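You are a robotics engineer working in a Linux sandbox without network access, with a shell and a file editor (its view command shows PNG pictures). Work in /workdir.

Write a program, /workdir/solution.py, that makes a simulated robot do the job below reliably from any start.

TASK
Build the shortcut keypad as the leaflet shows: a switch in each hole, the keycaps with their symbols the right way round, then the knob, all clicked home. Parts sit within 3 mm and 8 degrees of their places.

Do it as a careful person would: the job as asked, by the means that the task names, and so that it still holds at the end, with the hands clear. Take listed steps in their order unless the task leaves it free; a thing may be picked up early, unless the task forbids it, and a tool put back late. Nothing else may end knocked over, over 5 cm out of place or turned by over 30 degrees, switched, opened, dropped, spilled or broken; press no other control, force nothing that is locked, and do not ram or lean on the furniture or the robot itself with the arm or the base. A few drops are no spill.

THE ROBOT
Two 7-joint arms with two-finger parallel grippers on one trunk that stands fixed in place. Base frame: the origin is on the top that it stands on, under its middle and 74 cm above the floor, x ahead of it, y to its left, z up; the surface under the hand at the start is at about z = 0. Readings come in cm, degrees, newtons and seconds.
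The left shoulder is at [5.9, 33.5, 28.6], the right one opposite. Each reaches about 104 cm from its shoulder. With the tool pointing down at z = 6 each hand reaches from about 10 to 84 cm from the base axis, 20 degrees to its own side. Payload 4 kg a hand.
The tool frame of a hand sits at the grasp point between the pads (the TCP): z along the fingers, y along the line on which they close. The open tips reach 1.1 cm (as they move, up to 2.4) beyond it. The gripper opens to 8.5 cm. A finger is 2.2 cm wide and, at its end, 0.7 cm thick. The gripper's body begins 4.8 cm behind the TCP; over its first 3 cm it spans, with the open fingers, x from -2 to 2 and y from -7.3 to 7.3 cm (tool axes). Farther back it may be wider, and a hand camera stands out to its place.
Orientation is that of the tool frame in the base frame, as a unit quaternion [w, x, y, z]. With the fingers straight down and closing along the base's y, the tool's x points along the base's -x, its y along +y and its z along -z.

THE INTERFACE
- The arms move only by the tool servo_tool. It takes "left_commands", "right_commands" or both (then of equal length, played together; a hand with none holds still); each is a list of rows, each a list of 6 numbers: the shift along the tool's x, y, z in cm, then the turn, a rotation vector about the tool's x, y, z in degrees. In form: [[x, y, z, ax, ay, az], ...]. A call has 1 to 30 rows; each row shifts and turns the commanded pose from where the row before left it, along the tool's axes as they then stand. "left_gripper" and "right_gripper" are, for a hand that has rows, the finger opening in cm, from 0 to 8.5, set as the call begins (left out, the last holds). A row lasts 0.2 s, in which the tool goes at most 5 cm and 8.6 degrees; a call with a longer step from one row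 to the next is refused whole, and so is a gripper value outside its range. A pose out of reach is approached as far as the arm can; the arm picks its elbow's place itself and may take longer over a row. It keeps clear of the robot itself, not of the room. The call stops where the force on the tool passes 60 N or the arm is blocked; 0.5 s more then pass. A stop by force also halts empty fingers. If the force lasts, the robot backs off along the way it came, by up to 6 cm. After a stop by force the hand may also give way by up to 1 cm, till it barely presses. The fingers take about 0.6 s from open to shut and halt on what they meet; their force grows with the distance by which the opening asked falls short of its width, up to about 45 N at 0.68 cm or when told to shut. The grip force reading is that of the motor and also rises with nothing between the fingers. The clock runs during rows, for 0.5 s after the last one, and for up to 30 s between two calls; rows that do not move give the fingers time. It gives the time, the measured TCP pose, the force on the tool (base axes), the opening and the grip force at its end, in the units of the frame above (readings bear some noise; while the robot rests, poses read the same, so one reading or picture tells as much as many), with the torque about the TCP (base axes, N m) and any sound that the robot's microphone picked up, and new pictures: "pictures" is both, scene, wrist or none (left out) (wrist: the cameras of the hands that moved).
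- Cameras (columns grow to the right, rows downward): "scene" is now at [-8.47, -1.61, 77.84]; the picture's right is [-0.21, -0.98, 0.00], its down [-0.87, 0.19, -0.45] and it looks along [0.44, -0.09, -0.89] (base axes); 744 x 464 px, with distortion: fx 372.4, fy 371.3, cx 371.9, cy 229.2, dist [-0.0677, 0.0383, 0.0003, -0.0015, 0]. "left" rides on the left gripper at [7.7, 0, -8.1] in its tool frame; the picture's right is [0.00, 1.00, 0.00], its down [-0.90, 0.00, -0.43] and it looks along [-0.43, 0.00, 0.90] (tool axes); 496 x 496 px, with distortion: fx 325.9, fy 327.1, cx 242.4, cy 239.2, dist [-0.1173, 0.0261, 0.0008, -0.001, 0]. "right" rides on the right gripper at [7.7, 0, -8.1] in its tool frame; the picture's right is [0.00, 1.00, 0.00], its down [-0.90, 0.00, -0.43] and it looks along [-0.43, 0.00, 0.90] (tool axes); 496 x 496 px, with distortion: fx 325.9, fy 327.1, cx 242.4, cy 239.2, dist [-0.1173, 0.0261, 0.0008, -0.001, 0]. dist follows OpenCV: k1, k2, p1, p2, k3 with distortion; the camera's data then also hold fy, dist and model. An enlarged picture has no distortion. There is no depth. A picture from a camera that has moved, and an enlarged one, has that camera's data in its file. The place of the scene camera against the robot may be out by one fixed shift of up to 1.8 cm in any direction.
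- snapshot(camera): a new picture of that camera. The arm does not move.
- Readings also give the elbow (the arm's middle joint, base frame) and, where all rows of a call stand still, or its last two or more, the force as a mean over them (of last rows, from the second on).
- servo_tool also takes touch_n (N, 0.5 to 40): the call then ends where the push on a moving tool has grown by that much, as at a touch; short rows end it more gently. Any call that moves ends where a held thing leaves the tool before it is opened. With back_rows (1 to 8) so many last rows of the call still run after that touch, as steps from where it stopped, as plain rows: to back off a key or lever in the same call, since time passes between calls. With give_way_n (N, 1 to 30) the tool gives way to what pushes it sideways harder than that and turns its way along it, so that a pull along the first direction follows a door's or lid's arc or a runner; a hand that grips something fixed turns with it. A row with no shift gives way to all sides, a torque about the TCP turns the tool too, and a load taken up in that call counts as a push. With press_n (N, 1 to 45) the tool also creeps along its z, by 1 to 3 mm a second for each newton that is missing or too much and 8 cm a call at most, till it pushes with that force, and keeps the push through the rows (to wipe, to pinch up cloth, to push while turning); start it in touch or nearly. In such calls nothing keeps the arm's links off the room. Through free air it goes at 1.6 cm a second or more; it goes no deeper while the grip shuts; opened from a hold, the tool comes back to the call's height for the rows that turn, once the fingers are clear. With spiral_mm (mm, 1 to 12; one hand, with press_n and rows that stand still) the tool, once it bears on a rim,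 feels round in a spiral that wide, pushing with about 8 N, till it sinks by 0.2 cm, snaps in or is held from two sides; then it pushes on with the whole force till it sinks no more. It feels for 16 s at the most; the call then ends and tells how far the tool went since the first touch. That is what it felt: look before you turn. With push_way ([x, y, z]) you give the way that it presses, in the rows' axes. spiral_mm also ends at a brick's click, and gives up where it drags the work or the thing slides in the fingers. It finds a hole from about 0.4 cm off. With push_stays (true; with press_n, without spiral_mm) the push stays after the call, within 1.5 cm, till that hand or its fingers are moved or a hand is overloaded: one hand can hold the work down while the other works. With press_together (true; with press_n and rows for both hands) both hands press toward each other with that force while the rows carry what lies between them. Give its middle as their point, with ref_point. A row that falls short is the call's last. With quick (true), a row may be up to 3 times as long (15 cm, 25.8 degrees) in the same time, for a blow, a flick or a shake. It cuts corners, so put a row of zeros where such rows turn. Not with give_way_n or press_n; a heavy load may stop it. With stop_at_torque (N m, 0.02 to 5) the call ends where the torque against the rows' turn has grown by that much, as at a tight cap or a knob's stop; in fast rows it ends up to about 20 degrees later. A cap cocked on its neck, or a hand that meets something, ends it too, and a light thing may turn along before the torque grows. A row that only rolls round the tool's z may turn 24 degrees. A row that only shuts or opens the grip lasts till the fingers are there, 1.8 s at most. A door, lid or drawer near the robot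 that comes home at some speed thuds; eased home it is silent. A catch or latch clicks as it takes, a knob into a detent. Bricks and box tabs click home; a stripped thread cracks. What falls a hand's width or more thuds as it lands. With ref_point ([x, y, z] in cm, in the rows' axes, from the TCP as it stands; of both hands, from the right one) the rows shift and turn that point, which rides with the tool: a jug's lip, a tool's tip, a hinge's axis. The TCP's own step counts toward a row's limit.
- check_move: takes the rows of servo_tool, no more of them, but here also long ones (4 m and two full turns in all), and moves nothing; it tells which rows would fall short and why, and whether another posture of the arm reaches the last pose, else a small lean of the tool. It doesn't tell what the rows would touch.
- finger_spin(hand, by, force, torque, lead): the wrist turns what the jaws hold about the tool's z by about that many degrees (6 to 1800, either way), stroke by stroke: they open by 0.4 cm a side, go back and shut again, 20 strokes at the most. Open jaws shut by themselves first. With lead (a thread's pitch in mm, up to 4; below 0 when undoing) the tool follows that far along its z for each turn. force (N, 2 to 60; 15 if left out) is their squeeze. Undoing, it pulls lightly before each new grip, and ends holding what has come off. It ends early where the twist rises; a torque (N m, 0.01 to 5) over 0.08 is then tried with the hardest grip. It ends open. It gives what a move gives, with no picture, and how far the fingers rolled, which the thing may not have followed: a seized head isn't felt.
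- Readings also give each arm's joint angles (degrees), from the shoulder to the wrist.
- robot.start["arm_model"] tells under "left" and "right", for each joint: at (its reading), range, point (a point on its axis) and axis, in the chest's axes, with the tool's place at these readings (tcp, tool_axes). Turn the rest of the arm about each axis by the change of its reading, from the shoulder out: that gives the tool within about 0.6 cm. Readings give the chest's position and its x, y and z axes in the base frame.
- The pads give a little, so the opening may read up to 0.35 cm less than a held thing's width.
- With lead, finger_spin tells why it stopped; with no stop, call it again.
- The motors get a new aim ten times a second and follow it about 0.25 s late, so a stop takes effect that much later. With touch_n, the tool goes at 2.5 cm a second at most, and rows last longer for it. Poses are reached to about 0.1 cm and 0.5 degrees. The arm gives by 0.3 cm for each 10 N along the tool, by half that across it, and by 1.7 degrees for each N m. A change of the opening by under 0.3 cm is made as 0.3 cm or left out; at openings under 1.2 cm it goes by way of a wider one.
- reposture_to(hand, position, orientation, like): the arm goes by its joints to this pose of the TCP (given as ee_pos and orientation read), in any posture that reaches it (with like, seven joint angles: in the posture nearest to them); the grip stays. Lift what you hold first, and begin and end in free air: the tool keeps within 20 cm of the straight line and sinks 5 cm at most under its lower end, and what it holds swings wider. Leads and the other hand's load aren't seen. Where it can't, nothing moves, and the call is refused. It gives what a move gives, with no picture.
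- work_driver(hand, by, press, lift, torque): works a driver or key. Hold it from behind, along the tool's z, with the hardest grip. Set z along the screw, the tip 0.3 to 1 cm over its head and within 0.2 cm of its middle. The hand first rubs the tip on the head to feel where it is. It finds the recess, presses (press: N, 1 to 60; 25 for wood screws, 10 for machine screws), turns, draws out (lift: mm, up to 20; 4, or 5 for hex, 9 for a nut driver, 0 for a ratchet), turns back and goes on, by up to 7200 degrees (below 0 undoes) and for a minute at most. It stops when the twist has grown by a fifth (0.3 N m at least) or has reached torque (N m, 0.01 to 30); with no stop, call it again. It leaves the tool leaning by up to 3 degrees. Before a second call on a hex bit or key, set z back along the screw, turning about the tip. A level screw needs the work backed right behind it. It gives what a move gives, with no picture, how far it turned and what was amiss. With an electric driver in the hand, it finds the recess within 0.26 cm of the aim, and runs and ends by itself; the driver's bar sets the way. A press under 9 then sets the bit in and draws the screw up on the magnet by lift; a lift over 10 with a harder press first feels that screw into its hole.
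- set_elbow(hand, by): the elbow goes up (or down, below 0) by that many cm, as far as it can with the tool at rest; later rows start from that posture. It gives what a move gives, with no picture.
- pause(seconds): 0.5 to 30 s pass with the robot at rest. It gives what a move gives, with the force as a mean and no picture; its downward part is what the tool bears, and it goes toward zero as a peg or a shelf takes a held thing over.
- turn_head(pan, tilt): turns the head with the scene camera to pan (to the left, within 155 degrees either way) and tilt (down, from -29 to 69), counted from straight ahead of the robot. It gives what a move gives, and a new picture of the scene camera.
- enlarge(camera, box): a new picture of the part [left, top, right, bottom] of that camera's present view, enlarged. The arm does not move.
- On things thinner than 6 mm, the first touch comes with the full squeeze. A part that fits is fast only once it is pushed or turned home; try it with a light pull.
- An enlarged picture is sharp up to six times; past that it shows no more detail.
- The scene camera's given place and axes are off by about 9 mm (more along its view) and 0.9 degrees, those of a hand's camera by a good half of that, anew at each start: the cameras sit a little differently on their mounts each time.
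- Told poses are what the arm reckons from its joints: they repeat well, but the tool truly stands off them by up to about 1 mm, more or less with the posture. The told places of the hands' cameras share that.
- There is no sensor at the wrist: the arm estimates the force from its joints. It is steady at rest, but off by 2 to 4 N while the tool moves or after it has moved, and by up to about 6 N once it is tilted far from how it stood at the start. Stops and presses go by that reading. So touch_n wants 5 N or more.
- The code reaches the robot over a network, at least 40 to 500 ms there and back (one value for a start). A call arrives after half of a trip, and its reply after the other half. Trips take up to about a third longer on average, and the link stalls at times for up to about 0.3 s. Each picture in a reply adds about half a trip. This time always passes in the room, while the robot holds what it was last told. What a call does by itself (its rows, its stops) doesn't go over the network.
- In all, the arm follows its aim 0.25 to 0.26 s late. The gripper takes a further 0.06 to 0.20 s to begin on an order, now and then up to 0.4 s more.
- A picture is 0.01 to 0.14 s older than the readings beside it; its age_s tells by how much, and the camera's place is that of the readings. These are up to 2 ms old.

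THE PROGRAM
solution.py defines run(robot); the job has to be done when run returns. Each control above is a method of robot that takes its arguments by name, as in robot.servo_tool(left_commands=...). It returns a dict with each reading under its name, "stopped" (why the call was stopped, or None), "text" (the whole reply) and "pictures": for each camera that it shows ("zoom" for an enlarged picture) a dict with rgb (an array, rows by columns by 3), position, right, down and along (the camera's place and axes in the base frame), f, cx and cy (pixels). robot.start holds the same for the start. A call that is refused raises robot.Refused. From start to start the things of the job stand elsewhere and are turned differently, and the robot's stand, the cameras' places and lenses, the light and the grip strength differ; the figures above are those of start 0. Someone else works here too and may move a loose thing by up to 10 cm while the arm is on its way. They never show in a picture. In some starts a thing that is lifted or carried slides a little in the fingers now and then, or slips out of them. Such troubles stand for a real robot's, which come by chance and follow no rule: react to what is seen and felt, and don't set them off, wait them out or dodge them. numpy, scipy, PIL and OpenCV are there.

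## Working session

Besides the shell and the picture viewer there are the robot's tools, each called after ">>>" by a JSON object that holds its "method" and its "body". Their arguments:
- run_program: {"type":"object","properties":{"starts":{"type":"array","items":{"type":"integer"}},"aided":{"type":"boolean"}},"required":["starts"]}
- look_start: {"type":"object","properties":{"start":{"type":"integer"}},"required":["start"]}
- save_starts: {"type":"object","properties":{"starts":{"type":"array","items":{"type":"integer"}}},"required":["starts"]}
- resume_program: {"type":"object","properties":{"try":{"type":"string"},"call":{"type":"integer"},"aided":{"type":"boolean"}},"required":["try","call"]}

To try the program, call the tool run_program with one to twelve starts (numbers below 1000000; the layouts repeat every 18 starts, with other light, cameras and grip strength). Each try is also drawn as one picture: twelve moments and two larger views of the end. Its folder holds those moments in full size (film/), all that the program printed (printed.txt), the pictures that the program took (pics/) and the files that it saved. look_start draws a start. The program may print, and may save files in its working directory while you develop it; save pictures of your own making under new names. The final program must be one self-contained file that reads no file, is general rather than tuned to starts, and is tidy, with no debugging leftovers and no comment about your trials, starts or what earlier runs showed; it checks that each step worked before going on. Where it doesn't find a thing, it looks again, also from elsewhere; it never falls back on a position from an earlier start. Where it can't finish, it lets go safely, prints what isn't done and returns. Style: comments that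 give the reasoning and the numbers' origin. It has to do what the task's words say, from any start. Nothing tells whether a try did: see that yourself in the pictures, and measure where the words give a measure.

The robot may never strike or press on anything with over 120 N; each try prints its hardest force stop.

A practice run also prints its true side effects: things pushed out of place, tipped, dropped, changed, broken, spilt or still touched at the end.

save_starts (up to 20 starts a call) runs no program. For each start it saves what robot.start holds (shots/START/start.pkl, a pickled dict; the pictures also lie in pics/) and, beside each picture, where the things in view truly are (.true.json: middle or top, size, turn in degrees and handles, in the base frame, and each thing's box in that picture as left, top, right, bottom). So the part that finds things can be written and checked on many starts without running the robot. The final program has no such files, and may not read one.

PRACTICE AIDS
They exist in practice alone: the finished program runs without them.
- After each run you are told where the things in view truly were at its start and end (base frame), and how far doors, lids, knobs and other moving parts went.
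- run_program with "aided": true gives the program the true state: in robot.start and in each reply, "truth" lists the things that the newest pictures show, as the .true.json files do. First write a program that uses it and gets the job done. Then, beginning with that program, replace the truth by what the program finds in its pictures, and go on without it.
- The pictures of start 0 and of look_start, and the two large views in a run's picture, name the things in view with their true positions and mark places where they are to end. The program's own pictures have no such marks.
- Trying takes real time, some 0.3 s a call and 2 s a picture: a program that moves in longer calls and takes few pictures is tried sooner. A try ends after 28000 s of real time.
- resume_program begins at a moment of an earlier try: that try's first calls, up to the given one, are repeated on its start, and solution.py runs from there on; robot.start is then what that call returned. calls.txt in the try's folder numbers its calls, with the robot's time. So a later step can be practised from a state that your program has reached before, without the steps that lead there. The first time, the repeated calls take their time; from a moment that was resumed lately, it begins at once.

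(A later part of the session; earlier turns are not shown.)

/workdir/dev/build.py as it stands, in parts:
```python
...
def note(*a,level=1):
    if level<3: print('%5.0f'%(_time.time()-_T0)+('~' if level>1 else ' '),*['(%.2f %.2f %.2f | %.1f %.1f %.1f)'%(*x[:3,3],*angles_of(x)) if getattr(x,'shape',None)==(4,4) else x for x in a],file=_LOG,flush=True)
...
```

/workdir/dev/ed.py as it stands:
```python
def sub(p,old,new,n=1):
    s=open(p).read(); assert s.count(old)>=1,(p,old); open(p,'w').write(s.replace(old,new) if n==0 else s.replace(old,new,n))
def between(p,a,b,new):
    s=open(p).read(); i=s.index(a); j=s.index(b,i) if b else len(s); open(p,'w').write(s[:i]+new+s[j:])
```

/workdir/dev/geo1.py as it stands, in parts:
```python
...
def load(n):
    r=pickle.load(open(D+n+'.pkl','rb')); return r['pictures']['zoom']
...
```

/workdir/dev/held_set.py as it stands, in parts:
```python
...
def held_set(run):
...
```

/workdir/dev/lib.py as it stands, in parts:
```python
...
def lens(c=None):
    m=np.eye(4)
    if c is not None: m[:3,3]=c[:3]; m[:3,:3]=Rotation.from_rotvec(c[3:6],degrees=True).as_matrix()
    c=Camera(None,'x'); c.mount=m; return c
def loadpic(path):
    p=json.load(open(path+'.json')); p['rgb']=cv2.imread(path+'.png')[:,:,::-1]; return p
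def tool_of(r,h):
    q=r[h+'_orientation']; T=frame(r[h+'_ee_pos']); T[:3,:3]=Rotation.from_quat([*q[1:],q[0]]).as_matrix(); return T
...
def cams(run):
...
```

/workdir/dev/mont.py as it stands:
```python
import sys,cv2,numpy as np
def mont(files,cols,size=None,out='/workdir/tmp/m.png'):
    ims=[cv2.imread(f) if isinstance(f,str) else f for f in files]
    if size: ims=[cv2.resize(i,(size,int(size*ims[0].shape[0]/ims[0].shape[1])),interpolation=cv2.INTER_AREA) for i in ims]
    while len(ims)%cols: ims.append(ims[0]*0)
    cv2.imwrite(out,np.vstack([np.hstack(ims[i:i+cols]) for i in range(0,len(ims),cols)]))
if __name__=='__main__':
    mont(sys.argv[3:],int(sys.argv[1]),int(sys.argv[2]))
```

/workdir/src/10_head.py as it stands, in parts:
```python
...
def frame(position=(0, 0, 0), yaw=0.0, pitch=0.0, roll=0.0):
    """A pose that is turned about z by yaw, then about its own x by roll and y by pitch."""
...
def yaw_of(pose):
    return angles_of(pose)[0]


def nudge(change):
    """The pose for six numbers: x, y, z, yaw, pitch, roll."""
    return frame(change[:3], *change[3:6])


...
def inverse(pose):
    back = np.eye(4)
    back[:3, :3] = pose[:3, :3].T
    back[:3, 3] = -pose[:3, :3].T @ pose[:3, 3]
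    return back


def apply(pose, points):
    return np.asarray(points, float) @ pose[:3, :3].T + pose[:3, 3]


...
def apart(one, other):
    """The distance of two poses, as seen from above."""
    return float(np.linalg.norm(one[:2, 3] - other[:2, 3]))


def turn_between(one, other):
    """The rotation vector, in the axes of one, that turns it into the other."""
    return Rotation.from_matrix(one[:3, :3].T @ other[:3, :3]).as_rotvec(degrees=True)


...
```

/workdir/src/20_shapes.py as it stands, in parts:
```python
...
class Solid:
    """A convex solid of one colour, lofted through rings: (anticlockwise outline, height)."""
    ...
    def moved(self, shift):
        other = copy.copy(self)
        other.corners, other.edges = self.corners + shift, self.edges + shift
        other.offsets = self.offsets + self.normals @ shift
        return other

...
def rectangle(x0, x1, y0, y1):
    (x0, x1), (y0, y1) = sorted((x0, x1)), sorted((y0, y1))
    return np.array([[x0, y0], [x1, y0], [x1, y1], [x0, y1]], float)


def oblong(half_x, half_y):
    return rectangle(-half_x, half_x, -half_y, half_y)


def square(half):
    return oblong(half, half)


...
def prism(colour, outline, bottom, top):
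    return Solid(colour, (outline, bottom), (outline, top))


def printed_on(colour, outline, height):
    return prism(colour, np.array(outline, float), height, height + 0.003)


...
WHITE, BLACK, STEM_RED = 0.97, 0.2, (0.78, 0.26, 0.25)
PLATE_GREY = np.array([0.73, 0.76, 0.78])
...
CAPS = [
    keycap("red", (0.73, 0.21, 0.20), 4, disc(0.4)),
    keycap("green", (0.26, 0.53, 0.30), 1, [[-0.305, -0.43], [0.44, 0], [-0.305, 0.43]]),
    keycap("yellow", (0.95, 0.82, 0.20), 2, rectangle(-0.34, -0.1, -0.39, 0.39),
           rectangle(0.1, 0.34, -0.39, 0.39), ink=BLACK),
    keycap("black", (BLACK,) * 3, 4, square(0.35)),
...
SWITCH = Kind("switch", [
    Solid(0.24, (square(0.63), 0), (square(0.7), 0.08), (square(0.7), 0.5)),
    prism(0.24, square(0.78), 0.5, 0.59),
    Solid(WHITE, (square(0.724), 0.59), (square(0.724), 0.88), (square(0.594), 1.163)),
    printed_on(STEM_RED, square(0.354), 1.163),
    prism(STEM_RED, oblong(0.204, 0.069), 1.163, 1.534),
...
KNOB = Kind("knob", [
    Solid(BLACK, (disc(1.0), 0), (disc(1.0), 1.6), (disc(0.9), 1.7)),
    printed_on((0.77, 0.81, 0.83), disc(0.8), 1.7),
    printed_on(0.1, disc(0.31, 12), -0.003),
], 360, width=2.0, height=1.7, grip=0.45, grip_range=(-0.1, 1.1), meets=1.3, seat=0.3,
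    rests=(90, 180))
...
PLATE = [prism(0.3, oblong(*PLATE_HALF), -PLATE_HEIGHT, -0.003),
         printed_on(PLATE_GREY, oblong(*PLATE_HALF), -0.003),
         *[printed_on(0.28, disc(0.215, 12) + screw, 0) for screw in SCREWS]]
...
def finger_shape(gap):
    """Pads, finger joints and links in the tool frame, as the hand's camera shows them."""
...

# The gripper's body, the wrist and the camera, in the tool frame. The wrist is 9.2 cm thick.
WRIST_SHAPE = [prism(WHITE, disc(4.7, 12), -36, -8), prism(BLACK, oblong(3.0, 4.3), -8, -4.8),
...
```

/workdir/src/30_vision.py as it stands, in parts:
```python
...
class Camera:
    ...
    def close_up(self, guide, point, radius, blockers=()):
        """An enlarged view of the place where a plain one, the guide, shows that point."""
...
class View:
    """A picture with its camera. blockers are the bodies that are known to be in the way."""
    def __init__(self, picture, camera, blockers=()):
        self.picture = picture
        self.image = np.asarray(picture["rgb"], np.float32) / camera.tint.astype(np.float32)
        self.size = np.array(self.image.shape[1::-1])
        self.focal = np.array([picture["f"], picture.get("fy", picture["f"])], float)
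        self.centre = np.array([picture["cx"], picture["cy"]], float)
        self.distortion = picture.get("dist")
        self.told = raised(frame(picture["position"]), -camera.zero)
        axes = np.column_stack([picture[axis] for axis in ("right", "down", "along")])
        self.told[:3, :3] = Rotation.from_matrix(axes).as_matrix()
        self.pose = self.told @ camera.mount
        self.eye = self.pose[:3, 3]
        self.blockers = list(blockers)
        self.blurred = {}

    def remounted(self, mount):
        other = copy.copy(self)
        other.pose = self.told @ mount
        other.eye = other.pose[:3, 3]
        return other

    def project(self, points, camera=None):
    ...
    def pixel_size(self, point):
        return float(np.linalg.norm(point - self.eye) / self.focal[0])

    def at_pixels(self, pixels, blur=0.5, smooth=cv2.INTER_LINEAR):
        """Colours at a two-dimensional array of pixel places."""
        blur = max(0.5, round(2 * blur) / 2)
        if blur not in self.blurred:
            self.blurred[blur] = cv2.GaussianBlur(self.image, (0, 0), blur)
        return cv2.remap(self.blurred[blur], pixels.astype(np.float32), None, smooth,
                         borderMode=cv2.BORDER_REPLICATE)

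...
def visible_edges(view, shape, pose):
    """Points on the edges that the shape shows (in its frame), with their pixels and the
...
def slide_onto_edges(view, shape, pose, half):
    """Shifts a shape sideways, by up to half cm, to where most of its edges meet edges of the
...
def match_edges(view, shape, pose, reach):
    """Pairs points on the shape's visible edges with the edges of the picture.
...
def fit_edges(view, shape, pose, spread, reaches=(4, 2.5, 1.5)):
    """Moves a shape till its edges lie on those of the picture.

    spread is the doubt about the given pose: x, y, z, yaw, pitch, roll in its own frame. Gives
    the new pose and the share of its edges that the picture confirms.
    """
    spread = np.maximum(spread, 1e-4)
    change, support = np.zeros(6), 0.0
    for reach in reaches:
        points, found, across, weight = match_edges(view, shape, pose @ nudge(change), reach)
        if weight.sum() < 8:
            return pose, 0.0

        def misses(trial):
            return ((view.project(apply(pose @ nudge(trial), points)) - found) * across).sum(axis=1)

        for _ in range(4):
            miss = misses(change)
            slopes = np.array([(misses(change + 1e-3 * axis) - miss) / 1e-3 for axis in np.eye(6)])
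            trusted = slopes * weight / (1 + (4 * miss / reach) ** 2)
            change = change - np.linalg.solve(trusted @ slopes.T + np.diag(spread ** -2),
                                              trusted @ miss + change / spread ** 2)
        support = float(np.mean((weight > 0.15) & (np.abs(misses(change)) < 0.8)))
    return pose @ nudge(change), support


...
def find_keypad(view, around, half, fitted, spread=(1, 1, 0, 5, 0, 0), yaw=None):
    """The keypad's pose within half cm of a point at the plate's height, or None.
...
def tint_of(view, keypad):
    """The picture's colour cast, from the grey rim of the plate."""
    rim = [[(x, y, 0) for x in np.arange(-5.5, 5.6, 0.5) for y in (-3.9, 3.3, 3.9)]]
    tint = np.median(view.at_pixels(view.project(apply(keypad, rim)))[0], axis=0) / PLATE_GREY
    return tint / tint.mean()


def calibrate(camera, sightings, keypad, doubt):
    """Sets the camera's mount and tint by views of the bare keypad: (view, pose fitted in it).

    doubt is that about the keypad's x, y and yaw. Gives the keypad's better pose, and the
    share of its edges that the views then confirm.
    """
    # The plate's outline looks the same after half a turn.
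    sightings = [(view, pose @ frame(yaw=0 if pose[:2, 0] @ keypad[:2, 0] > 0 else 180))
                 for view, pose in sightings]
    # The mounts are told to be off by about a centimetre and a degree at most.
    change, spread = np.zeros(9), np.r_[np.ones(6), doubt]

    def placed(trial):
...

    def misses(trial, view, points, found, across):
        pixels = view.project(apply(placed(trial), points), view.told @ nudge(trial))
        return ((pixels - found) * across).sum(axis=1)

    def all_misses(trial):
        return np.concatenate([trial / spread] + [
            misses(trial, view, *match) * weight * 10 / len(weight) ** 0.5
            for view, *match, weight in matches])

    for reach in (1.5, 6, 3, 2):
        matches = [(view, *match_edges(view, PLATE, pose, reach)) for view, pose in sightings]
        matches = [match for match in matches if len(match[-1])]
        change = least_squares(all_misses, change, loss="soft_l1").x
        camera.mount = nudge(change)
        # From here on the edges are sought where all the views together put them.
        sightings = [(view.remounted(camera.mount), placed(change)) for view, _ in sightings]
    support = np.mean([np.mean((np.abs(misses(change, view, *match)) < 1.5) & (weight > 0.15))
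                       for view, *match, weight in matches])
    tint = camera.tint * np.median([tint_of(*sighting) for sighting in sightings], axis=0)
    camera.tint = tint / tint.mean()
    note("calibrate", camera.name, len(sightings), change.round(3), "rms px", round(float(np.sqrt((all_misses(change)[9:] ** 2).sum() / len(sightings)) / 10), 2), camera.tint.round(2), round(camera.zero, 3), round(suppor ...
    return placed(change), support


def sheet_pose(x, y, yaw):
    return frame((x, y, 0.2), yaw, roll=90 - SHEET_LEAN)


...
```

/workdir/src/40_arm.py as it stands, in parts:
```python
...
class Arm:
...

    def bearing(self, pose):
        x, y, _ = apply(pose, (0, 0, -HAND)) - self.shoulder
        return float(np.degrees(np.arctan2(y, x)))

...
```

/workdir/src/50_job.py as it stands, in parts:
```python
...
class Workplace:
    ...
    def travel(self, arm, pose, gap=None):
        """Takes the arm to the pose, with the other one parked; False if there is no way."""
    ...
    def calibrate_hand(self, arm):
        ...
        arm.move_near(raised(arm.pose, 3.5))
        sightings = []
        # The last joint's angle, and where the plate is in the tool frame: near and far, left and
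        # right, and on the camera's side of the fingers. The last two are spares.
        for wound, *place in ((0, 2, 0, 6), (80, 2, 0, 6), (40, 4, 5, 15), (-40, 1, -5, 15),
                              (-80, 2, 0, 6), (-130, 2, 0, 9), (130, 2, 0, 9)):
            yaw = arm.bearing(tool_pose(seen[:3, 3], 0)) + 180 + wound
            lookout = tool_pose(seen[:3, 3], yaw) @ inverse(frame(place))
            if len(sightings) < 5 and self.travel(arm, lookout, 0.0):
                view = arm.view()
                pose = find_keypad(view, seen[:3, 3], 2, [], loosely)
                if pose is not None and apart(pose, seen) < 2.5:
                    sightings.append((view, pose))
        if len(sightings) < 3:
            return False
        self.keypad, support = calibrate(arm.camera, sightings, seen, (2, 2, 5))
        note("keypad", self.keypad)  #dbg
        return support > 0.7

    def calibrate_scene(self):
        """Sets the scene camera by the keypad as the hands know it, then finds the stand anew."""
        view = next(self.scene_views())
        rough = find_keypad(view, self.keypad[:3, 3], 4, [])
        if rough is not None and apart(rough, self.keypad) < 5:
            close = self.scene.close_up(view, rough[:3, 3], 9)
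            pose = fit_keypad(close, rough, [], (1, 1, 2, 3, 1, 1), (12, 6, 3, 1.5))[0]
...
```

View /workdir/tmp/m.png

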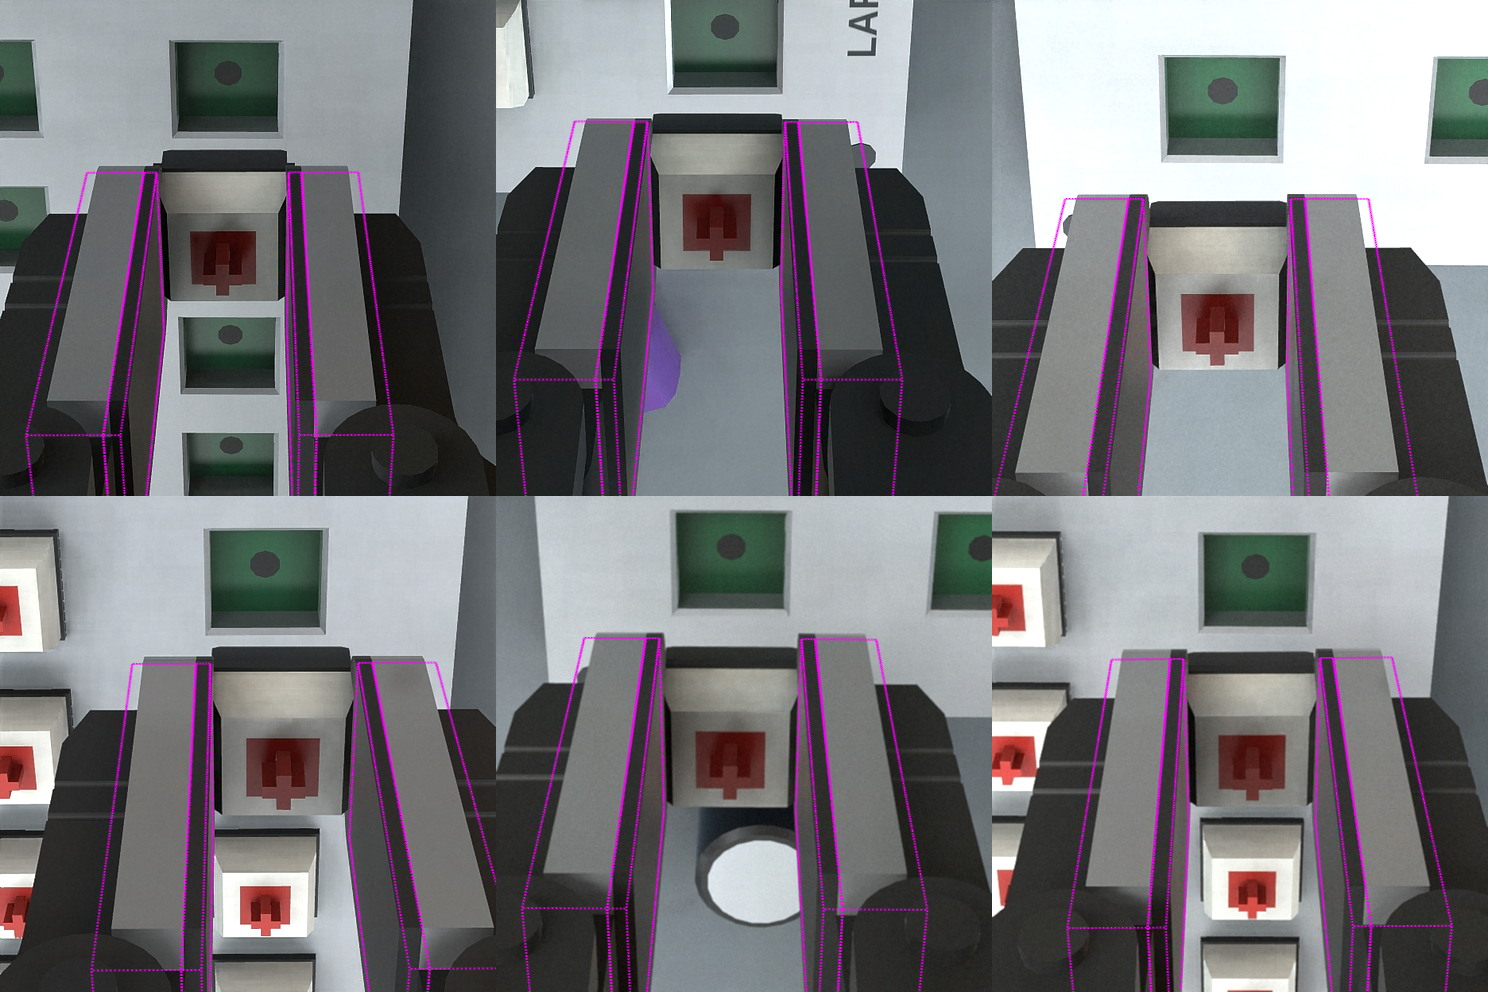

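```bash
cd /workdir && cat > dev/t7.py <<'EOF'
exec(open('dev/held_set.py').read().split("if __name__")[0])
def pads(gap,a,b,L,tip,hx):
    # only the faces toward the camera
    return [prism(c,rectangle(hx-.003,hx,s*(gap/2+i),s*(gap/2+o)),tip-L,tip) for s in (-1,1) for c,i,o in ((.1,0,a),(.4,a,b))]
S=[e for r in sys.argv[1:] for e in held_set(r)]
E={}
for e in S:
    if e['kind'] is SWITCH: E.setdefault((e['run'],e['hand']),e); e['view'].blockers=[]
def score(par,show=False):
    out=[]
    for k,e in E.items():
        v=e['view']; sh=pads(e['gap'],*par)
        p=slide_onto_edges(v,sh,e['tool'],.45)
        p,sup=fit_edges(v,sh,p,(.3,.3,.001,0,0,0),(5,2.5))
        pts,found,ac,w=match_edges(v,sh,p,8); miss=((v.project(apply(p,pts))-found)*ac).sum(1)
        # residual per edge family, in cm along the model's own axes
        y=np.abs(pts[:,1])-e['gap']/2; r=[]
        for m,ax in ((abs(y)<1e-3,1),(abs(y-par[0])<1e-3,1),(abs(y-par[1])<1e-3,1),(abs(pts[:,2]-par[3])<1e-3,2),(abs(pts[:,2]-par[3]+par[2])<1e-3,2)):
            m=m&(w>.3); d=np.zeros((m.sum(),3)); d[:,ax]=.01*(np.sign(pts[m,1]) if ax==1 else 1)
            s=((v.project(apply(p,pts[m]+d))-v.project(apply(p,pts[m])))*ac[m]).sum(1)/.01
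            r.append(np.median(-miss[m]/s) if m.sum()>3 else np.nan)
        out.append([*(inverse(e['tool'])@p)[:2,3],sup,*r])
    return np.array(out)
np.set_printoptions(suppress=True,precision=3)
o=score((.13,.66,3.42,2.15,1.1)); print(o); print(np.nanmedian(o,0), o[:,:2].mean(0))
EOF
python dev/t7.py runs/014_start{0,1,2,3}
```

```text
[[-0.208  0.112  0.231 -0.023  0.011 -0.003  0.04   0.02 ]
 [-0.057 -0.019  0.206 -0.021  0.013 -0.005  0.132  0.002]
 [-0.29   0.009  0.156 -0.023  0.01  -0.003  0.129 -0.002]
 [-0.12  -0.09   0.286 -0.025  0.008 -0.006  0.14  -0.005]
 [-0.291  0.08   0.342 -0.023  0.007 -0.004  0.153  0.015]
 [-0.279 -0.15   0.349 -0.023  0.008 -0.004  0.108  0.042]
 [-0.258  0.114  0.249 -0.023  0.01  -0.004  0.133  0.014]
 [-0.071  0.022  0.428 -0.025  0.006 -0.005  0.1    0.024]]
[-0.233  0.016  0.268 -0.023  0.009 -0.004  0.131  0.014] [-0.197  0.01 ]
```

```bash
cd /workdir && python - <<'EOF'
exec(open('dev/ed.py').read())
V='src/30_vision.py'; S='src/20_shapes.py'; J='src/50_job.py'
between(V,"def calibrate(","def sheet_pose",'''def calibrate(camera, sightings, keypad, doubt, known=()):
    """Sets the camera's mount and tint by views of the bare keypad: (view, pose fitted in it).

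    doubt is that about the keypad's x, y and yaw. known are further edges, of things whose pose
    is certain: (view, pose, what match_edges gives). Gives the keypad's better pose, and the
    share of its edges that the views then confirm.
    """
    # The plate's outline looks the same after half a turn.
    sightings = [(view, pose @ frame(yaw=0 if pose[:2, 0] @ keypad[:2, 0] > 0 else 180))
                 for view, pose in sightings]
    # The mounts are told to be off by about a centimetre and a degree at most.
    change, spread = np.zeros(9), np.r_[np.ones(6), doubt]

    def placed(trial):
        return keypad @ frame((trial[6], trial[7], 0), trial[8])

    def misses(trial, view, pose, points, found, across):
        """In units of 0.05 cm, which is how well an arm knows its own pose."""
        pose = placed(trial) if pose is None else pose
        pixels = view.project(apply(pose, points), view.told @ nudge(trial))
        return ((pixels - found) * across).sum(axis=1) * view.pixel_size(pose[:3, 3]) / 0.05

    def all_misses(trial):
        return np.concatenate([trial / spread] + [
            misses(trial, *match) * weight * 10 / len(weight) ** 0.5
            for *match, weight in [*matches, *known]])

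    for reach in (1.5, 6, 3, 2.5):
        matches = [(view, None, *match_edges(view, PLATE, pose, reach)) for view, pose in sightings]
        matches = [match for match in matches if len(match[-1])]
        change = least_squares(all_misses, change, loss="soft_l1").x
        camera.mount = nudge(change)
        # From here on the edges are sought where all the views together put them.
        sightings = [(view.remounted(camera.mount), placed(change)) for view, _ in sightings]
    support = np.mean([np.mean((np.abs(misses(change, *match)) < 2.5) & (weight > 0.15))
                       for *match, weight in matches])
    tint = camera.tint * np.median([tint_of(*sighting) for sighting in sightings], axis=0)
    camera.tint = tint / tint.mean()
    note("calibrate", camera.name, len(sightings), change.round(3), "rms px", round(float(np.sqrt((all_misses(change)[9:] ** 2).sum() / len(sightings)) / 10), 2), camera.tint.round(2), round(camera.zero, 3), round(support, 2))  #dbg
    return placed(change), support


''')
sub(V,"        support = float(np.mean((weight > 0.15) & (np.abs(misses(change)) < 0.8)))",
"""        # Edges are found to a pixel, and the shapes are known to 0.02 cm.
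        close = np.abs(misses(change)) < max(0.8, 0.025 / view.pixel_size(pose[:3, 3]))
        support = float(np.mean((weight > 0.15) & close))""")
sub(S,"# The gripper's body, the wrist",'''def pad_faces(gap):
    """The narrow faces that pads and fingers turn to the camera, at openings under 2 cm."""
    return [prism(grey, rectangle(1.097, 1.1, side * (gap / 2 + inner), side * (gap / 2 + outer)),
                  -1.47, 1.98)
            for side in (-1, 1) for grey, inner, outer in ((0.1, -0.023, 0.138), (0.4, 0.138, 0.656))]


# The gripper's body, the wrist''')
sub(J,'''            if len(sightings) < 5 and self.travel(arm, lookout, 0.0):''','''            if len(sightings) < 5 and self.travel(arm, lookout, 1.5):''')
sub(J,'''        self.keypad, support = calibrate(arm.camera, sightings, seen, (2, 2, 5))
''','''        self.keypad, support = calibrate(arm.camera, sightings, seen, (2, 2, 5))
        # A shift and a turn of the camera look much alike; its own fingers tell them apart.
        view, pads = arm.close_up([]), pad_faces(arm.gap)
        pose, pad_support = fit_edges(view, pads, slide_onto_edges(view, pads, arm.pose, 0.5),
                                      (0.3, 0.3, 0, 0, 0, 0), (5, 2.5))
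        note("pads", (inverse(arm.pose) @ pose)[:3, 3].round(2), round(pad_support, 2))  #dbg
        if pad_support > 0.5:
            known = [(view, arm.pose, *match_edges(view, pads, pose, 2.5))]
            self.keypad, support = calibrate(arm.camera, sightings, seen, (2, 2, 5), known)
''')
sub('src/40_arm.py','''    def bearing(self''','''    def close_up(self, blockers):
        """An enlarged view of the fingertips and what is between them."""
        return self.camera.close_up(self.guide, self.held_in_guide, 2.6, blockers)

    def bearing(self''')
# the tint is measured on the raw picture, so that calibrating twice does no harm
sub(V,"    tint = np.median(view.at_pixels(view.project(apply(keypad, rim)))[0], axis=0) / PLATE_GREY\n",
      "    tint = np.median(view.at_pixels(view.project(apply(keypad, rim)))[0], axis=0)\n    tint *= view.tint / PLATE_GREY\n")
sub(V,'''        self.image = np.asarray(picture["rgb"], np.float32) / camera.tint.astype(np.float32)''','''        self.tint = camera.tint.astype(np.float32)
        self.image = np.asarray(picture["rgb"], np.float32) / self.tint''')
sub(V,'''    tint = camera.tint * np.median([tint_of(*sighting) for sighting in sightings], axis=0)
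    camera.tint = tint / tint.mean()''','''    camera.tint = np.median([tint_of(*sighting) for sighting in sightings], axis=0)''')
EOF
cat > dev/t8.py <<'EOF'
# offline: recalibrate with the pads, then refit all held parts
exec(open('dev/held_set.py').read().split("if __name__")[0])
np.set_printoptions(suppress=True,precision=3,linewidth=200)
ALL=[]
for run in sys.argv[1:]:
    S=held_set(run); C=cams(run); s=pickle.load(open(f'shots/{int(run.split("start")[1])%18}/start.pkl','rb'))
    for h in ('left','right'):
        E=[e for e in S if e['hand']==h]
        if not any(e['kind'] is SWITCH for e in E): continue
        cam=lens(); cam.zero=C[h].zero; SS=[]
        for f in [f for f in sorted(glob.glob(run+f'/pics/*_{h}.png')) if '/000_' not in f][1:6]:
            v=View(loadpic(f[:-4]),cam); v.blockers=[(finger_shape(0),v.told@inverse(View(s['pictures'][h],lens()).told)@tool_of(s,h))]
            LEVEL=0; p=find_keypad(v,C['K'][:3,3],2,[],(1,1,1,5,1,1)); LEVEL=1
            if p is not None: SS.append((v,p))
        K0=frame((*SS[0][1][:2,3],1.6),yaw_of(SS[0][1]))
        calibrate(cam,SS,K0,(2,2,5))
        e=[e for e in E if e['kind'] is SWITCH][0]; v=View(loadpic(e['path']),cam); pads=pad_faces(e['gap'])
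        p,sup=fit_edges(v,pads,slide_onto_edges(v,pads,e['tool'],.5),(.3,.3,0,0,0,0),(5,2.5))
        print('   pads',(inverse(e['tool'])@p)[:3,3],round(sup,2))
        calibrate(cam,SS,K0,(2,2,5),[(v,e['tool'],*match_edges(v,pads,p,2.5))])
        v=View(loadpic(e['path']),cam); p,sup=fit_edges(v,pads,slide_onto_edges(v,pads,e['tool'],.5),(.3,.3,0,0,0,0),(5,2.5))
        print('   pads',(inverse(e['tool'])@p)[:3,3],round(sup,2))
        for e in E: ALL.append({**{k:e[k] for k in ('run','i','tool','held','gap','path','hand')},'kind':e['kind'].name,'cam':(cam.mount,cam.tint,cam.zero)})
pickle.dump(ALL,open('tmp/held.pkl','wb'))
EOF
python dev/t8.py runs/014_start{0,1,2,3}
```

```text
calibrate x 5 [ 0.424 -0.252 -0.651  0.178 -0.068 -0.218 -0.413  0.149 -0.155] rms px 0.36 [1.01 1.01 0.98] 0.04 0.98
   pads [-0.194  0.115 -0.   ] 0.88
calibrate x 5 [ 0.284 -0.279 -0.65   0.326  0.228 -0.283 -0.416  0.142 -0.158] rms px 0.75 [1.01 1.01 0.98] 0.04 0.98
   pads [-0.183  0.026 -0.   ] 0.87
calibrate x 5 [ 0.206  0.286 -0.187  0.007  0.392  0.207 -0.269 -0.209  0.132] rms px 0.69 [0.92 1.04 1.05] 0.06 0.97
   pads [-0.05  -0.025  0.   ] 0.88
calibrate x 5 [ 0.235  0.282 -0.186  0.002  0.326  0.199 -0.271 -0.213  0.103] rms px 0.7 [0.92 1.04 1.05] 0.06 0.97
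   pads [-0.048 -0.008  0.   ] 0.88
calibrate x 5 [-0.436 -0.06   0.625  0.337  0.149 -0.047  0.118  0.442 -0.264] rms px 0.5 [1.01 1.   0.99] 0.05 0.98
   pads [-0.122 -0.088  0.   ] 0.89
calibrate x 5 [-0.331 -0.089  0.621  0.244 -0.092 -0.116  0.116  0.433 -0.299] rms px 0.63 [1.01 1.   0.99] 0.05 0.98
   pads [-0.107 -0.02  -0.   ] 0.89
calibrate x 5 [ 0.286 -0.245  0.792  0.047 -0.068 -0.195 -0.084 -0.342 -0.047] rms px 0.22 [1.03 0.99 0.98] 0.03 1.0
   pads [-0.282  0.015  0.   ] 0.95
calibrate x 5 [ 0.256 -0.274  0.787  0.07  -0.    -0.272 -0.084 -0.338 -0.039] rms px 0.46 [1.03 0.99 0.98] 0.03 1.0
   pads [-0.263 -0.004  0.   ] 0.95
calibrate x 5 [-0.156  0.063 -0.238  0.503 -0.331  0.187  0.247  0.084 -0.607] rms px 0.65 [1.05 1.02 0.94] -0.04 0.97
   pads [-0.277 -0.148 -0.   ] 0.86
calibrate x 5 [ 0.037  0.028 -0.239  0.454 -0.775  0.115  0.235  0.067 -0.792] rms px 1.01 [1.05 1.02 0.94] -0.04 0.97
   pads [-0.257 -0.037 -0.   ] 0.85
calibrate x 5 [ 0.092  0.363  0.248 -0.469  0.605  0.343 -0.206 -0.379  0.711] rms px 0.22 [1.09 1.01 0.91] 0.06 1.0
   pads [-0.293  0.082  0.   ] 0.86
calibrate x 5 [-0.004  0.324  0.244 -0.414  0.818  0.241 -0.208 -0.368  0.759] rms px 0.6 [1.09 1.01 0.91] 0.06 1.0
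   pads [-0.27   0.023  0.   ] 0.86
calibrate x 5 [ 0.146  0.123  0.185  0.393 -0.26   0.064  0.001  0.218 -0.476] rms px 0.2 [1.06 0.99 0.95] 0.07 1.0
   pads [-0.249  0.117  0.   ] 0.88
calibrate x 5 [ 0.013  0.058  0.174  0.584  0.051 -0.09  -0.001  0.216 -0.476] rms px 0.69 [1.06 0.99 0.95] 0.07 1.0
   pads [-0.214  0.031 -0.   ] 0.88
calibrate x 5 [-0.044  0.584  0.669  0.509 -0.395 -0.084 -0.608  0.597 -0.651] rms px 0.74 [1.04 1.   0.96] 0.02 0.97
   pads [-0.087  0.021  0.   ] 0.86
calibrate x 5 [-0.071  0.573  0.665  0.503 -0.33  -0.117 -0.607  0.601 -0.61 ] rms px 0.75 [1.04 1.   0.96] 0.02 0.97
   pads [-0.079  0.006 -0.   ] 0.86
```

```bash
cd /workdir && cat > dev/t7.py <<'EOF'
exec(open('dev/held_set.py').read().split("if __name__")[0])
S=[e for r in sys.argv[1:] for e in held_set(r)]
seen=set(); ims=[]
for e in S:
    key=(e['run'],e['hand'])
    if key in seen or e['kind'] is not SWITCH: continue
    seen.add(key); v=e['view']; v.blockers=[]
    sh=pad_faces(e['gap'])
    p=slide_onto_edges(v,sh,e['tool'],.5); p0=p
    p,sup=fit_edges(v,sh,p,(.3,.3,.001,0,0,0),(5,2.5))
    pts,px,_=visible_edges(v,sh,p)
    print(key,e['gap'],(inverse(e['tool'])@p0)[:3,3].round(2),(inverse(e['tool'])@p)[:3,3].round(2),round(sup,2),len(pts),(abs(pts[:,2]-1.98)<1e-3).sum(),(abs(pts[:,2]+1.47)<1e-3).sum())
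    im=np.clip(v.image*1.6,0,255).astype(np.uint8)[:,:,::-1].copy()
    for u in px: cv2.circle(im,tuple(u.round().astype(int)),1,(255,0,255),-1)
    f=f'tmp/h{len(ims)}.png'; cv2.imwrite(f,im); ims.append(f)
os.system('python dev/mont.py 3 496 '+' '.join(ims[:3]))
EOF
python dev/t7.py runs/014_start{0,1}
```

```text
('runs/014_start0', 'left') 1.44 [-0.24  0.12  0.  ] [-0.2   0.11 -0.  ] 0.88 1984 88 88
('runs/014_start0', 'right') 1.44 [ 0.08 -0.02  0.  ] [-0.04 -0.02  0.  ] 0.88 2112 96 96
('runs/014_start1', 'right') 1.44 [-0.34  0.02  0.  ] [-0.28  0.01  0.  ] 0.95 2232 100 100
('runs/014_start1', 'left') 1.44 [-0.18 -0.09  0.  ] [-0.12 -0.09  0.  ] 0.89 2248 100 100
```

View /workdir/tmp/m.png

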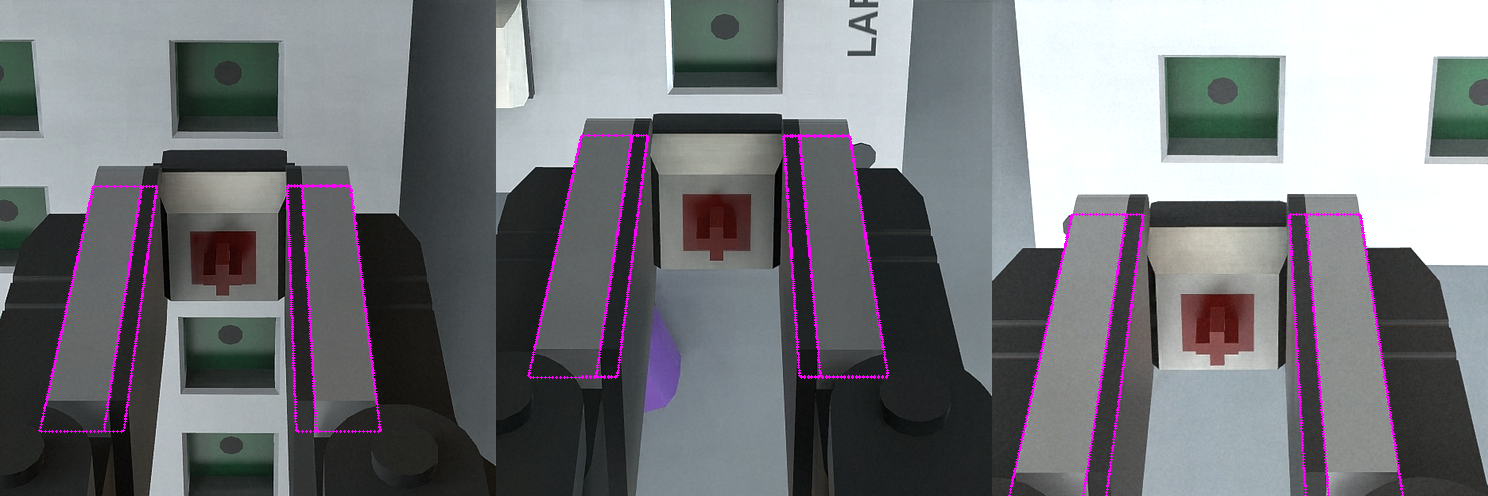

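```bash
cd /workdir && python - <<'EOF'
exec(open('dev/ed.py').read())
sub('src/20_shapes.py',"rectangle(1.097, 1.1, side","rectangle(0.897, 0.9, side")
sub('src/20_shapes.py',"-1.47, 1.98)","-1.26, 2.28)")
EOF
python dev/t8.py runs/014_start{0,1,2,3}
```

```text
calibrate x 5 [ 0.424 -0.252 -0.651  0.178 -0.068 -0.218 -0.413  0.149 -0.155] rms px 0.36 [1.01 1.01 0.98] 0.04 0.98
   pads [0.009 0.116 0.   ] 0.94
calibrate x 5 [ 0.296 -0.262 -0.645  0.326  0.201 -0.242 -0.415  0.144 -0.163] rms px 0.67 [1.01 1.01 0.98] 0.04 0.98
   pads [0.015 0.033 0.   ] 0.94
calibrate x 5 [ 0.206  0.286 -0.187  0.007  0.392  0.207 -0.269 -0.209  0.132] rms px 0.69 [0.92 1.04 1.05] 0.06 0.97
   pads [ 0.16  -0.025  0.   ] 0.96
calibrate x 5 [ 0.244  0.318 -0.183  0.014  0.301  0.289 -0.271 -0.214  0.077] rms px 0.78 [0.92 1.04 1.05] 0.06 0.97
   pads [ 0.142 -0.003  0.   ] 0.96
calibrate x 5 [-0.436 -0.06   0.625  0.337  0.149 -0.047  0.118  0.442 -0.264] rms px 0.5 [1.01 1.   0.99] 0.05 0.98
   pads [ 0.082 -0.088  0.   ] 0.96
calibrate x 5 [-0.343 -0.06   0.623  0.25  -0.068 -0.038  0.118  0.436 -0.301] rms px 0.64 [1.01 1.   0.99] 0.05 0.98
   pads [ 0.09  -0.031  0.   ] 0.96
calibrate x 5 [ 0.286 -0.245  0.792  0.047 -0.068 -0.195 -0.084 -0.342 -0.047] rms px 0.22 [1.03 0.99 0.98] 0.03 1.0
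   pads [-0.077  0.015  0.   ] 0.96
calibrate x 5 [ 0.266 -0.26   0.792  0.064 -0.021 -0.233 -0.084 -0.34  -0.042] rms px 0.27 [1.03 0.99 0.98] 0.03 1.0
   pads [-0.069  0.002  0.   ] 0.97
calibrate x 5 [-0.156  0.063 -0.238  0.503 -0.331  0.187  0.247  0.084 -0.607] rms px 0.65 [1.05 1.02 0.94] -0.04 0.97
   pads [-0.075 -0.148  0.   ] 0.93
calibrate x 5 [ 0.034  0.045 -0.235  0.44  -0.766  0.161  0.235  0.067 -0.78 ] rms px 0.95 [1.05 1.02 0.94] -0.04 0.97
   pads [-0.062 -0.038  0.   ] 0.92
calibrate x 5 [ 0.092  0.363  0.248 -0.469  0.605  0.343 -0.206 -0.379  0.711] rms px 0.22 [1.09 1.01 0.91] 0.06 1.0
   pads [-0.09   0.082  0.   ] 0.96
calibrate x 5 [-0.002  0.333  0.248 -0.406  0.811  0.267 -0.208 -0.369  0.752] rms px 0.48 [1.09 1.01 0.91] 0.06 1.0
   pads [-0.065  0.024  0.   ] 0.96
calibrate x 5 [ 0.146  0.123  0.185  0.393 -0.26   0.064  0.001  0.218 -0.476] rms px 0.2 [1.06 0.99 0.95] 0.07 1.0
   pads [-0.044  0.117  0.   ] 0.95
calibrate x 5 [ 0.02   0.08   0.179  0.6    0.033 -0.031 -0.001  0.216 -0.496] rms px 0.61 [1.06 0.99 0.95] 0.07 1.0
   pads [0.005 0.035 0.   ] 0.96
calibrate x 5 [-0.044  0.584  0.669  0.509 -0.395 -0.084 -0.608  0.597 -0.651] rms px 0.74 [1.04 1.   0.96] 0.02 0.97
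   pads [0.114 0.021 0.   ] 0.92
calibrate x 5 [-0.07   0.596  0.67   0.517 -0.338 -0.054 -0.607  0.601 -0.631] rms px 0.76 [1.04 1.   0.96] 0.02 0.97
   pads [0.108 0.006 0.   ] 0.92
```

```bash
cd /workdir && python - <<'EOF'
exec(open('dev/ed.py').read())
V='src/30_vision.py'; S='src/20_shapes.py'; J='src/50_job.py'
between(S,"def pad_faces","# The gripper's body, the wrist","")
between(J,"        # A shift and a turn of the camera","        note(\"keypad\"","")
sub(J,"lookout, 1.5)","lookout, 0.0)")
sub(V,"doubt, known=()):","doubt):")
sub(V,'''    doubt is that about the keypad's x, y and yaw. known are further edges, of things whose pose
    is certain: (view, pose, what match_edges gives). Gives the keypad's better pose, and the
    share of its edges that the views then confirm.''','''    doubt is that about the keypad's x, y and yaw. Gives the keypad's better pose, and the
    share of its edges that the views then confirm.''')
between(V,"    def misses(trial, view, pose, points","    for reach in (1.5, 6, 3, 2.5)",'''    def misses(trial, view, points, found, across):
        pixels = view.project(apply(placed(trial), points), view.told @ nudge(trial))
        return ((pixels - found) * across).sum(axis=1)

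    def all_misses(trial):
        return np.concatenate([trial / spread] + [
            misses(trial, *match) * weight * 10 / len(weight) ** 0.5 for *match, weight in matches])

''')
sub(V,"(view, None, *match_edges","(view, *match_edges")
sub(V,"np.abs(misses(change, *match)) < 2.5","np.abs(misses(change, *match)) < 2")
EOF
cat > dev/t7.py <<'EOF'
exec(open('dev/held_set.py').read().split("if __name__")[0])
np.set_printoptions(suppress=True,precision=2,linewidth=200)
R={}
for r in sys.argv[1:]:
  for e in held_set(r):
    v,k,T=e['view'],e['kind'],e['tool']; held=e['held'].copy(); held[1,3]=0
    t=time.time()
    p=slide_onto_edges(v,k.shape,T@held,.6)
    v.blockers=[(finger_shape(e['gap']),T@frame((0,(inverse(T)@p)[1,3],0)))]
    p1,s1=fit_edges(v,k.shape,p,(.3,.3,.02,1,1,1),(5,2.5))
    p2,s2=fit_edges(v,k.shape,p,(.3,.3,.3,5,10,5),(8,5,2.5))
    d=lambda p:(inverse(T)@p-held)[:3,3]
    a=lambda p:turn_between(T,p@inverse(held))
    name=k.name if k.name[:3] in('swi','kno','whi','bla') else 'cap'
    R.setdefault(name,[]).append([s1,s2,*(d(p2)-d(p1)),*a(p1),*a(p2),time.time()-t])
    if s1<.7 or np.abs(d(p1)).max()>.25: print(r[-6:],e['i'],k.name[:6],e['hand'][0],d(p1),a(p1),round(s1,2),'|',d(p2),a(p2),round(s2,2))
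for n,x in R.items(): x=np.array(x); print(n,len(x),'\n  mean',x.mean(0),'\n  std ',x.std(0),'min',x[:,0].min().round(2))
EOF
python dev/t7.py runs/014_start{0,1,2,3}
```

```text
start1 1 switch r [-0.26  0.02  0.03] [ 0.22 -0.52 -0.05] 0.94 | [-0.27  0.01  0.04] [ 0.25 -0.55 -0.01] 0.91
start1 2 switch r [-0.26  0.01  0.05] [ 0.41 -0.17  0.2 ] 0.92 | [-0.27  0.01  0.07] [ 0.44 -0.19  0.21] 0.93
start1 3 switch r [-0.29  0.02  0.06] [ 0.03 -0.16  0.14] 0.94 | [-0.31  0.02  0.08] [ 0.08 -0.18  0.14] 0.95
start1 4 switch r [-0.27  0.02  0.07] [ 0.1  -0.23 -0.21] 0.94 | [-0.28  0.02  0.09] [ 0.14 -0.22 -0.21] 0.95
start1 5 switch r [-0.28  0.02  0.06] [ 0.2  -0.25  0.11] 0.91 | [-0.29  0.01  0.07] [ 0.22 -0.23  0.13] 0.92
start1 6 switch r [-0.27  0.02  0.04] [ 0.02  0.08 -0.11] 0.95 | [-0.28  0.02  0.06] [ 0.06  0.08 -0.1 ] 0.95
start1 7 switch r [-0.28  0.02  0.05] [-0.01 -0.38  0.05] 0.91 | [-0.29  0.02  0.06] [ 0.01 -0.38  0.04] 0.91
start1 8 switch r [-0.27  0.01  0.06] [ 0.24 -0.49  0.22] 0.95 | [-0.28  0.01  0.08] [ 0.28 -0.47  0.24] 0.95
start2 1 switch r [-0.27  0.09  0.03] [-0.19 -0.89 -0.05] 0.86 | [-0.29  0.09  0.06] [-0.13 -0.93 -0.01] 0.85
start2 3 switch r [-0.25  0.09  0.02] [-0.4  -0.38 -0.35] 0.87 | [-0.28  0.09  0.04] [-0.37 -0.58 -0.32] 0.87
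start2 4 switch r [-0.33  0.09  0.03] [-0.22 -0.86 -0.11] 0.85 | [-0.34  0.09  0.05] [-0.15 -0.71 -0.05] 0.84
start2 6 switch r [-0.36  0.09  0.03] [-0.14 -0.56 -0.09] 0.85 | [-0.39  0.09  0.05] [-0.13 -0.56 -0.07] 0.85
start2 7 switch r [-0.25  0.09  0.03] [-0.17 -0.37  0.36] 0.84 | [-0.27  0.09  0.06] [-0.08 -0.28  0.42] 0.84
start2 9 switch r [-0.3   0.09  0.03] [-0.21 -0.68 -0.59] 0.82 | [-0.31  0.09  0.05] [-0.23 -0.61 -0.59] 0.82
start2 10 switch r [-0.31  0.09  0.02] [-0.14 -0.42  0.28] 0.88 | [-0.33  0.09  0.05] [-0.11 -0.54  0.32] 0.88
start2 12 switch r [-0.27  0.09  0.02] [ 0.13 -0.76 -0.18] 0.86 | [-0.28  0.09  0.05] [ 0.11 -0.75 -0.17] 0.86
start3 1 switch l [-0.27  0.12  0.03] [-0.17  0.17  0.06] 0.97 | [-0.28  0.12  0.05] [-0.15  0.12  0.07] 0.97
start3 2 switch l [-0.31  0.12  0.06] [ 0.32 -0.08  0.3 ] 0.97 | [-0.33  0.12  0.08] [ 0.35 -0.16  0.32] 0.97
start3 3 switch l [-0.26  0.13  0.04] [-0.38 -0.08  0.12] 0.95 | [-0.28  0.13  0.07] [-0.4  -0.21  0.13] 0.96
start3 17 yellow r [ 0.27  0.03 -0.06] [-0.29  0.33  0.11] 0.94 | [ 0.27  0.03 -0.07] [-0.3   0.29  0.11] 0.95
switch 51 
  mean [ 0.91  0.91 -0.02 -0.    0.02 -0.07 -0.31  0.08 -0.06 -0.41  0.08  0.11] 
  std  [0.05 0.05 0.02 0.   0.03 0.29 0.52 0.23 0.32 0.46 0.23 0.01] min 0.77
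cap 19 
  mean [ 0.9   0.9   0.    0.   -0.01 -0.1   0.86 -0.02 -0.12  0.89 -0.02  0.08] 
  std  [0.04 0.04 0.   0.   0.   0.26 0.45 0.16 0.3  0.49 0.16 0.02] min 0.82
black keycap 3 
  mean [ 0.84  0.83  0.    0.    0.   -0.09  1.05 -0.13 -0.1   1.09 -0.14  0.07] 
  std  [0.07 0.07 0.   0.   0.01 0.13 0.48 0.11 0.18 0.5  0.13 0.01] min 0.78
white keycap 9 
  mean [ 0.93  0.93  0.    0.   -0.   -0.08  0.29 -0.04 -0.09  0.3  -0.05  0.08] 
  std  [0.03 0.02 0.   0.   0.   0.21 0.28 0.18 0.24 0.28 0.19 0.  ] min 0.87
knob 2 
  mean [ 0.93  0.92  0.   -0.   -0.   -0.29  0.   -0.1  -0.28 -0.   -0.16  0.14] 
  std  [0.01 0.02 0.   0.   0.   0.07 0.08 1.06 0.07 0.08 1.72 0.04] min 0.92
```

```bash
cd /workdir && cat > dev/t7.py <<'EOF'
exec(open('dev/held_set.py').read().split("if __name__")[0])
np.set_printoptions(suppress=True,precision=3,linewidth=200)
S=[e for r in sys.argv[1:] for e in held_set(r)]
for e in S:
    v,k,T=e['view'],e['kind'],e['tool']; e['held'][1,3]=0
    e['p']=slide_onto_edges(v,k.shape,T@e['held'],.6)
    v.blockers=[(finger_shape(e['gap']),T@frame((0,(inverse(T)@e['p'])[1,3],0)))]
def stats(E,shape):
    o=[]
    for e in E:
        p,s=fit_edges(e['view'],shape(e['kind']),e['p'],(.3,.3,.3,5,10,5),(8,5,2.5)); T=e['tool']
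        o.append([(inverse(T)@p-e['held'])[2,3],turn_between(T,p@inverse(e['held']))[1],s])
    return np.mean(o,0),np.std(o,0)
caps=[e for e in S if e['kind'] in CAPS]; sw=[e for e in S if e['kind'] is SWITCH]
for h,w in ((1.245,.75),(1.27,.75),(1.22,.75),(1.245,.755)):
    print('cap',h,w,*stats(caps,lambda k:[Solid(k.shape[0].colour,(square(.9),0),(square(.9),.4),(square(w),h))]+[s.moved((0,0,h-1.245)) for s in k.shape[1:-1]]))
def switch(a=.724,b=.594,h=1.163,c=.354,f=.78):
    return [Solid(0.24,(square(0.63),0),(square(0.7),0.08),(square(0.7),0.5)),prism(0.24,square(f),0.5,0.59),Solid(WHITE,(square(a),0.59),(square(a),0.88),(square(b),h)),printed_on(STEM_RED,square(c),h),prism(STEM_RED,oblong(0.204,0.069),h,1.534),prism(STEM_RED,oblong(0.069,0.204),h,1.534)]
for kw in ({},dict(h=1.14),dict(b=.59,c=.35),dict(a=.72,b=.59,c=.35,h=1.15)):
    print('switch',kw,*stats(sw,lambda k:switch(**kw)))
print('knob',*stats([e for e in S if e['kind'] is KNOB],lambda k:k.shape))
EOF
python dev/t7.py runs/014_start{0,1,2,3}
```

```text
cap 1.245 0.75 [-0.026  0.741  0.904] [0.026 0.525 0.049]
cap 1.27 0.75 [0.029 0.265 0.897] [0.035 0.583 0.051]
cap 1.22 0.75 [-0.09   1.194  0.914] [0.025 0.54  0.046]
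cap 1.245 0.755 [0.008 1.03  0.913] [0.025 0.501 0.051]
switch {} [ 0.055 -0.411  0.914] [0.05  0.46  0.055]
switch {'h': 1.14} [ 0.02  -0.142  0.894] [0.044 0.369 0.066]
switch {'b': 0.59, 'c': 0.35} [ 0.008 -0.736  0.91 ] [0.055 0.505 0.051]
switch {'a': 0.72, 'b': 0.59, 'c': 0.35, 'h': 1.15} [-0.005 -0.756  0.915] [0.052 0.436 0.052]
knob [-0.    -0.     0.921] [0.007 0.076 0.019]
```

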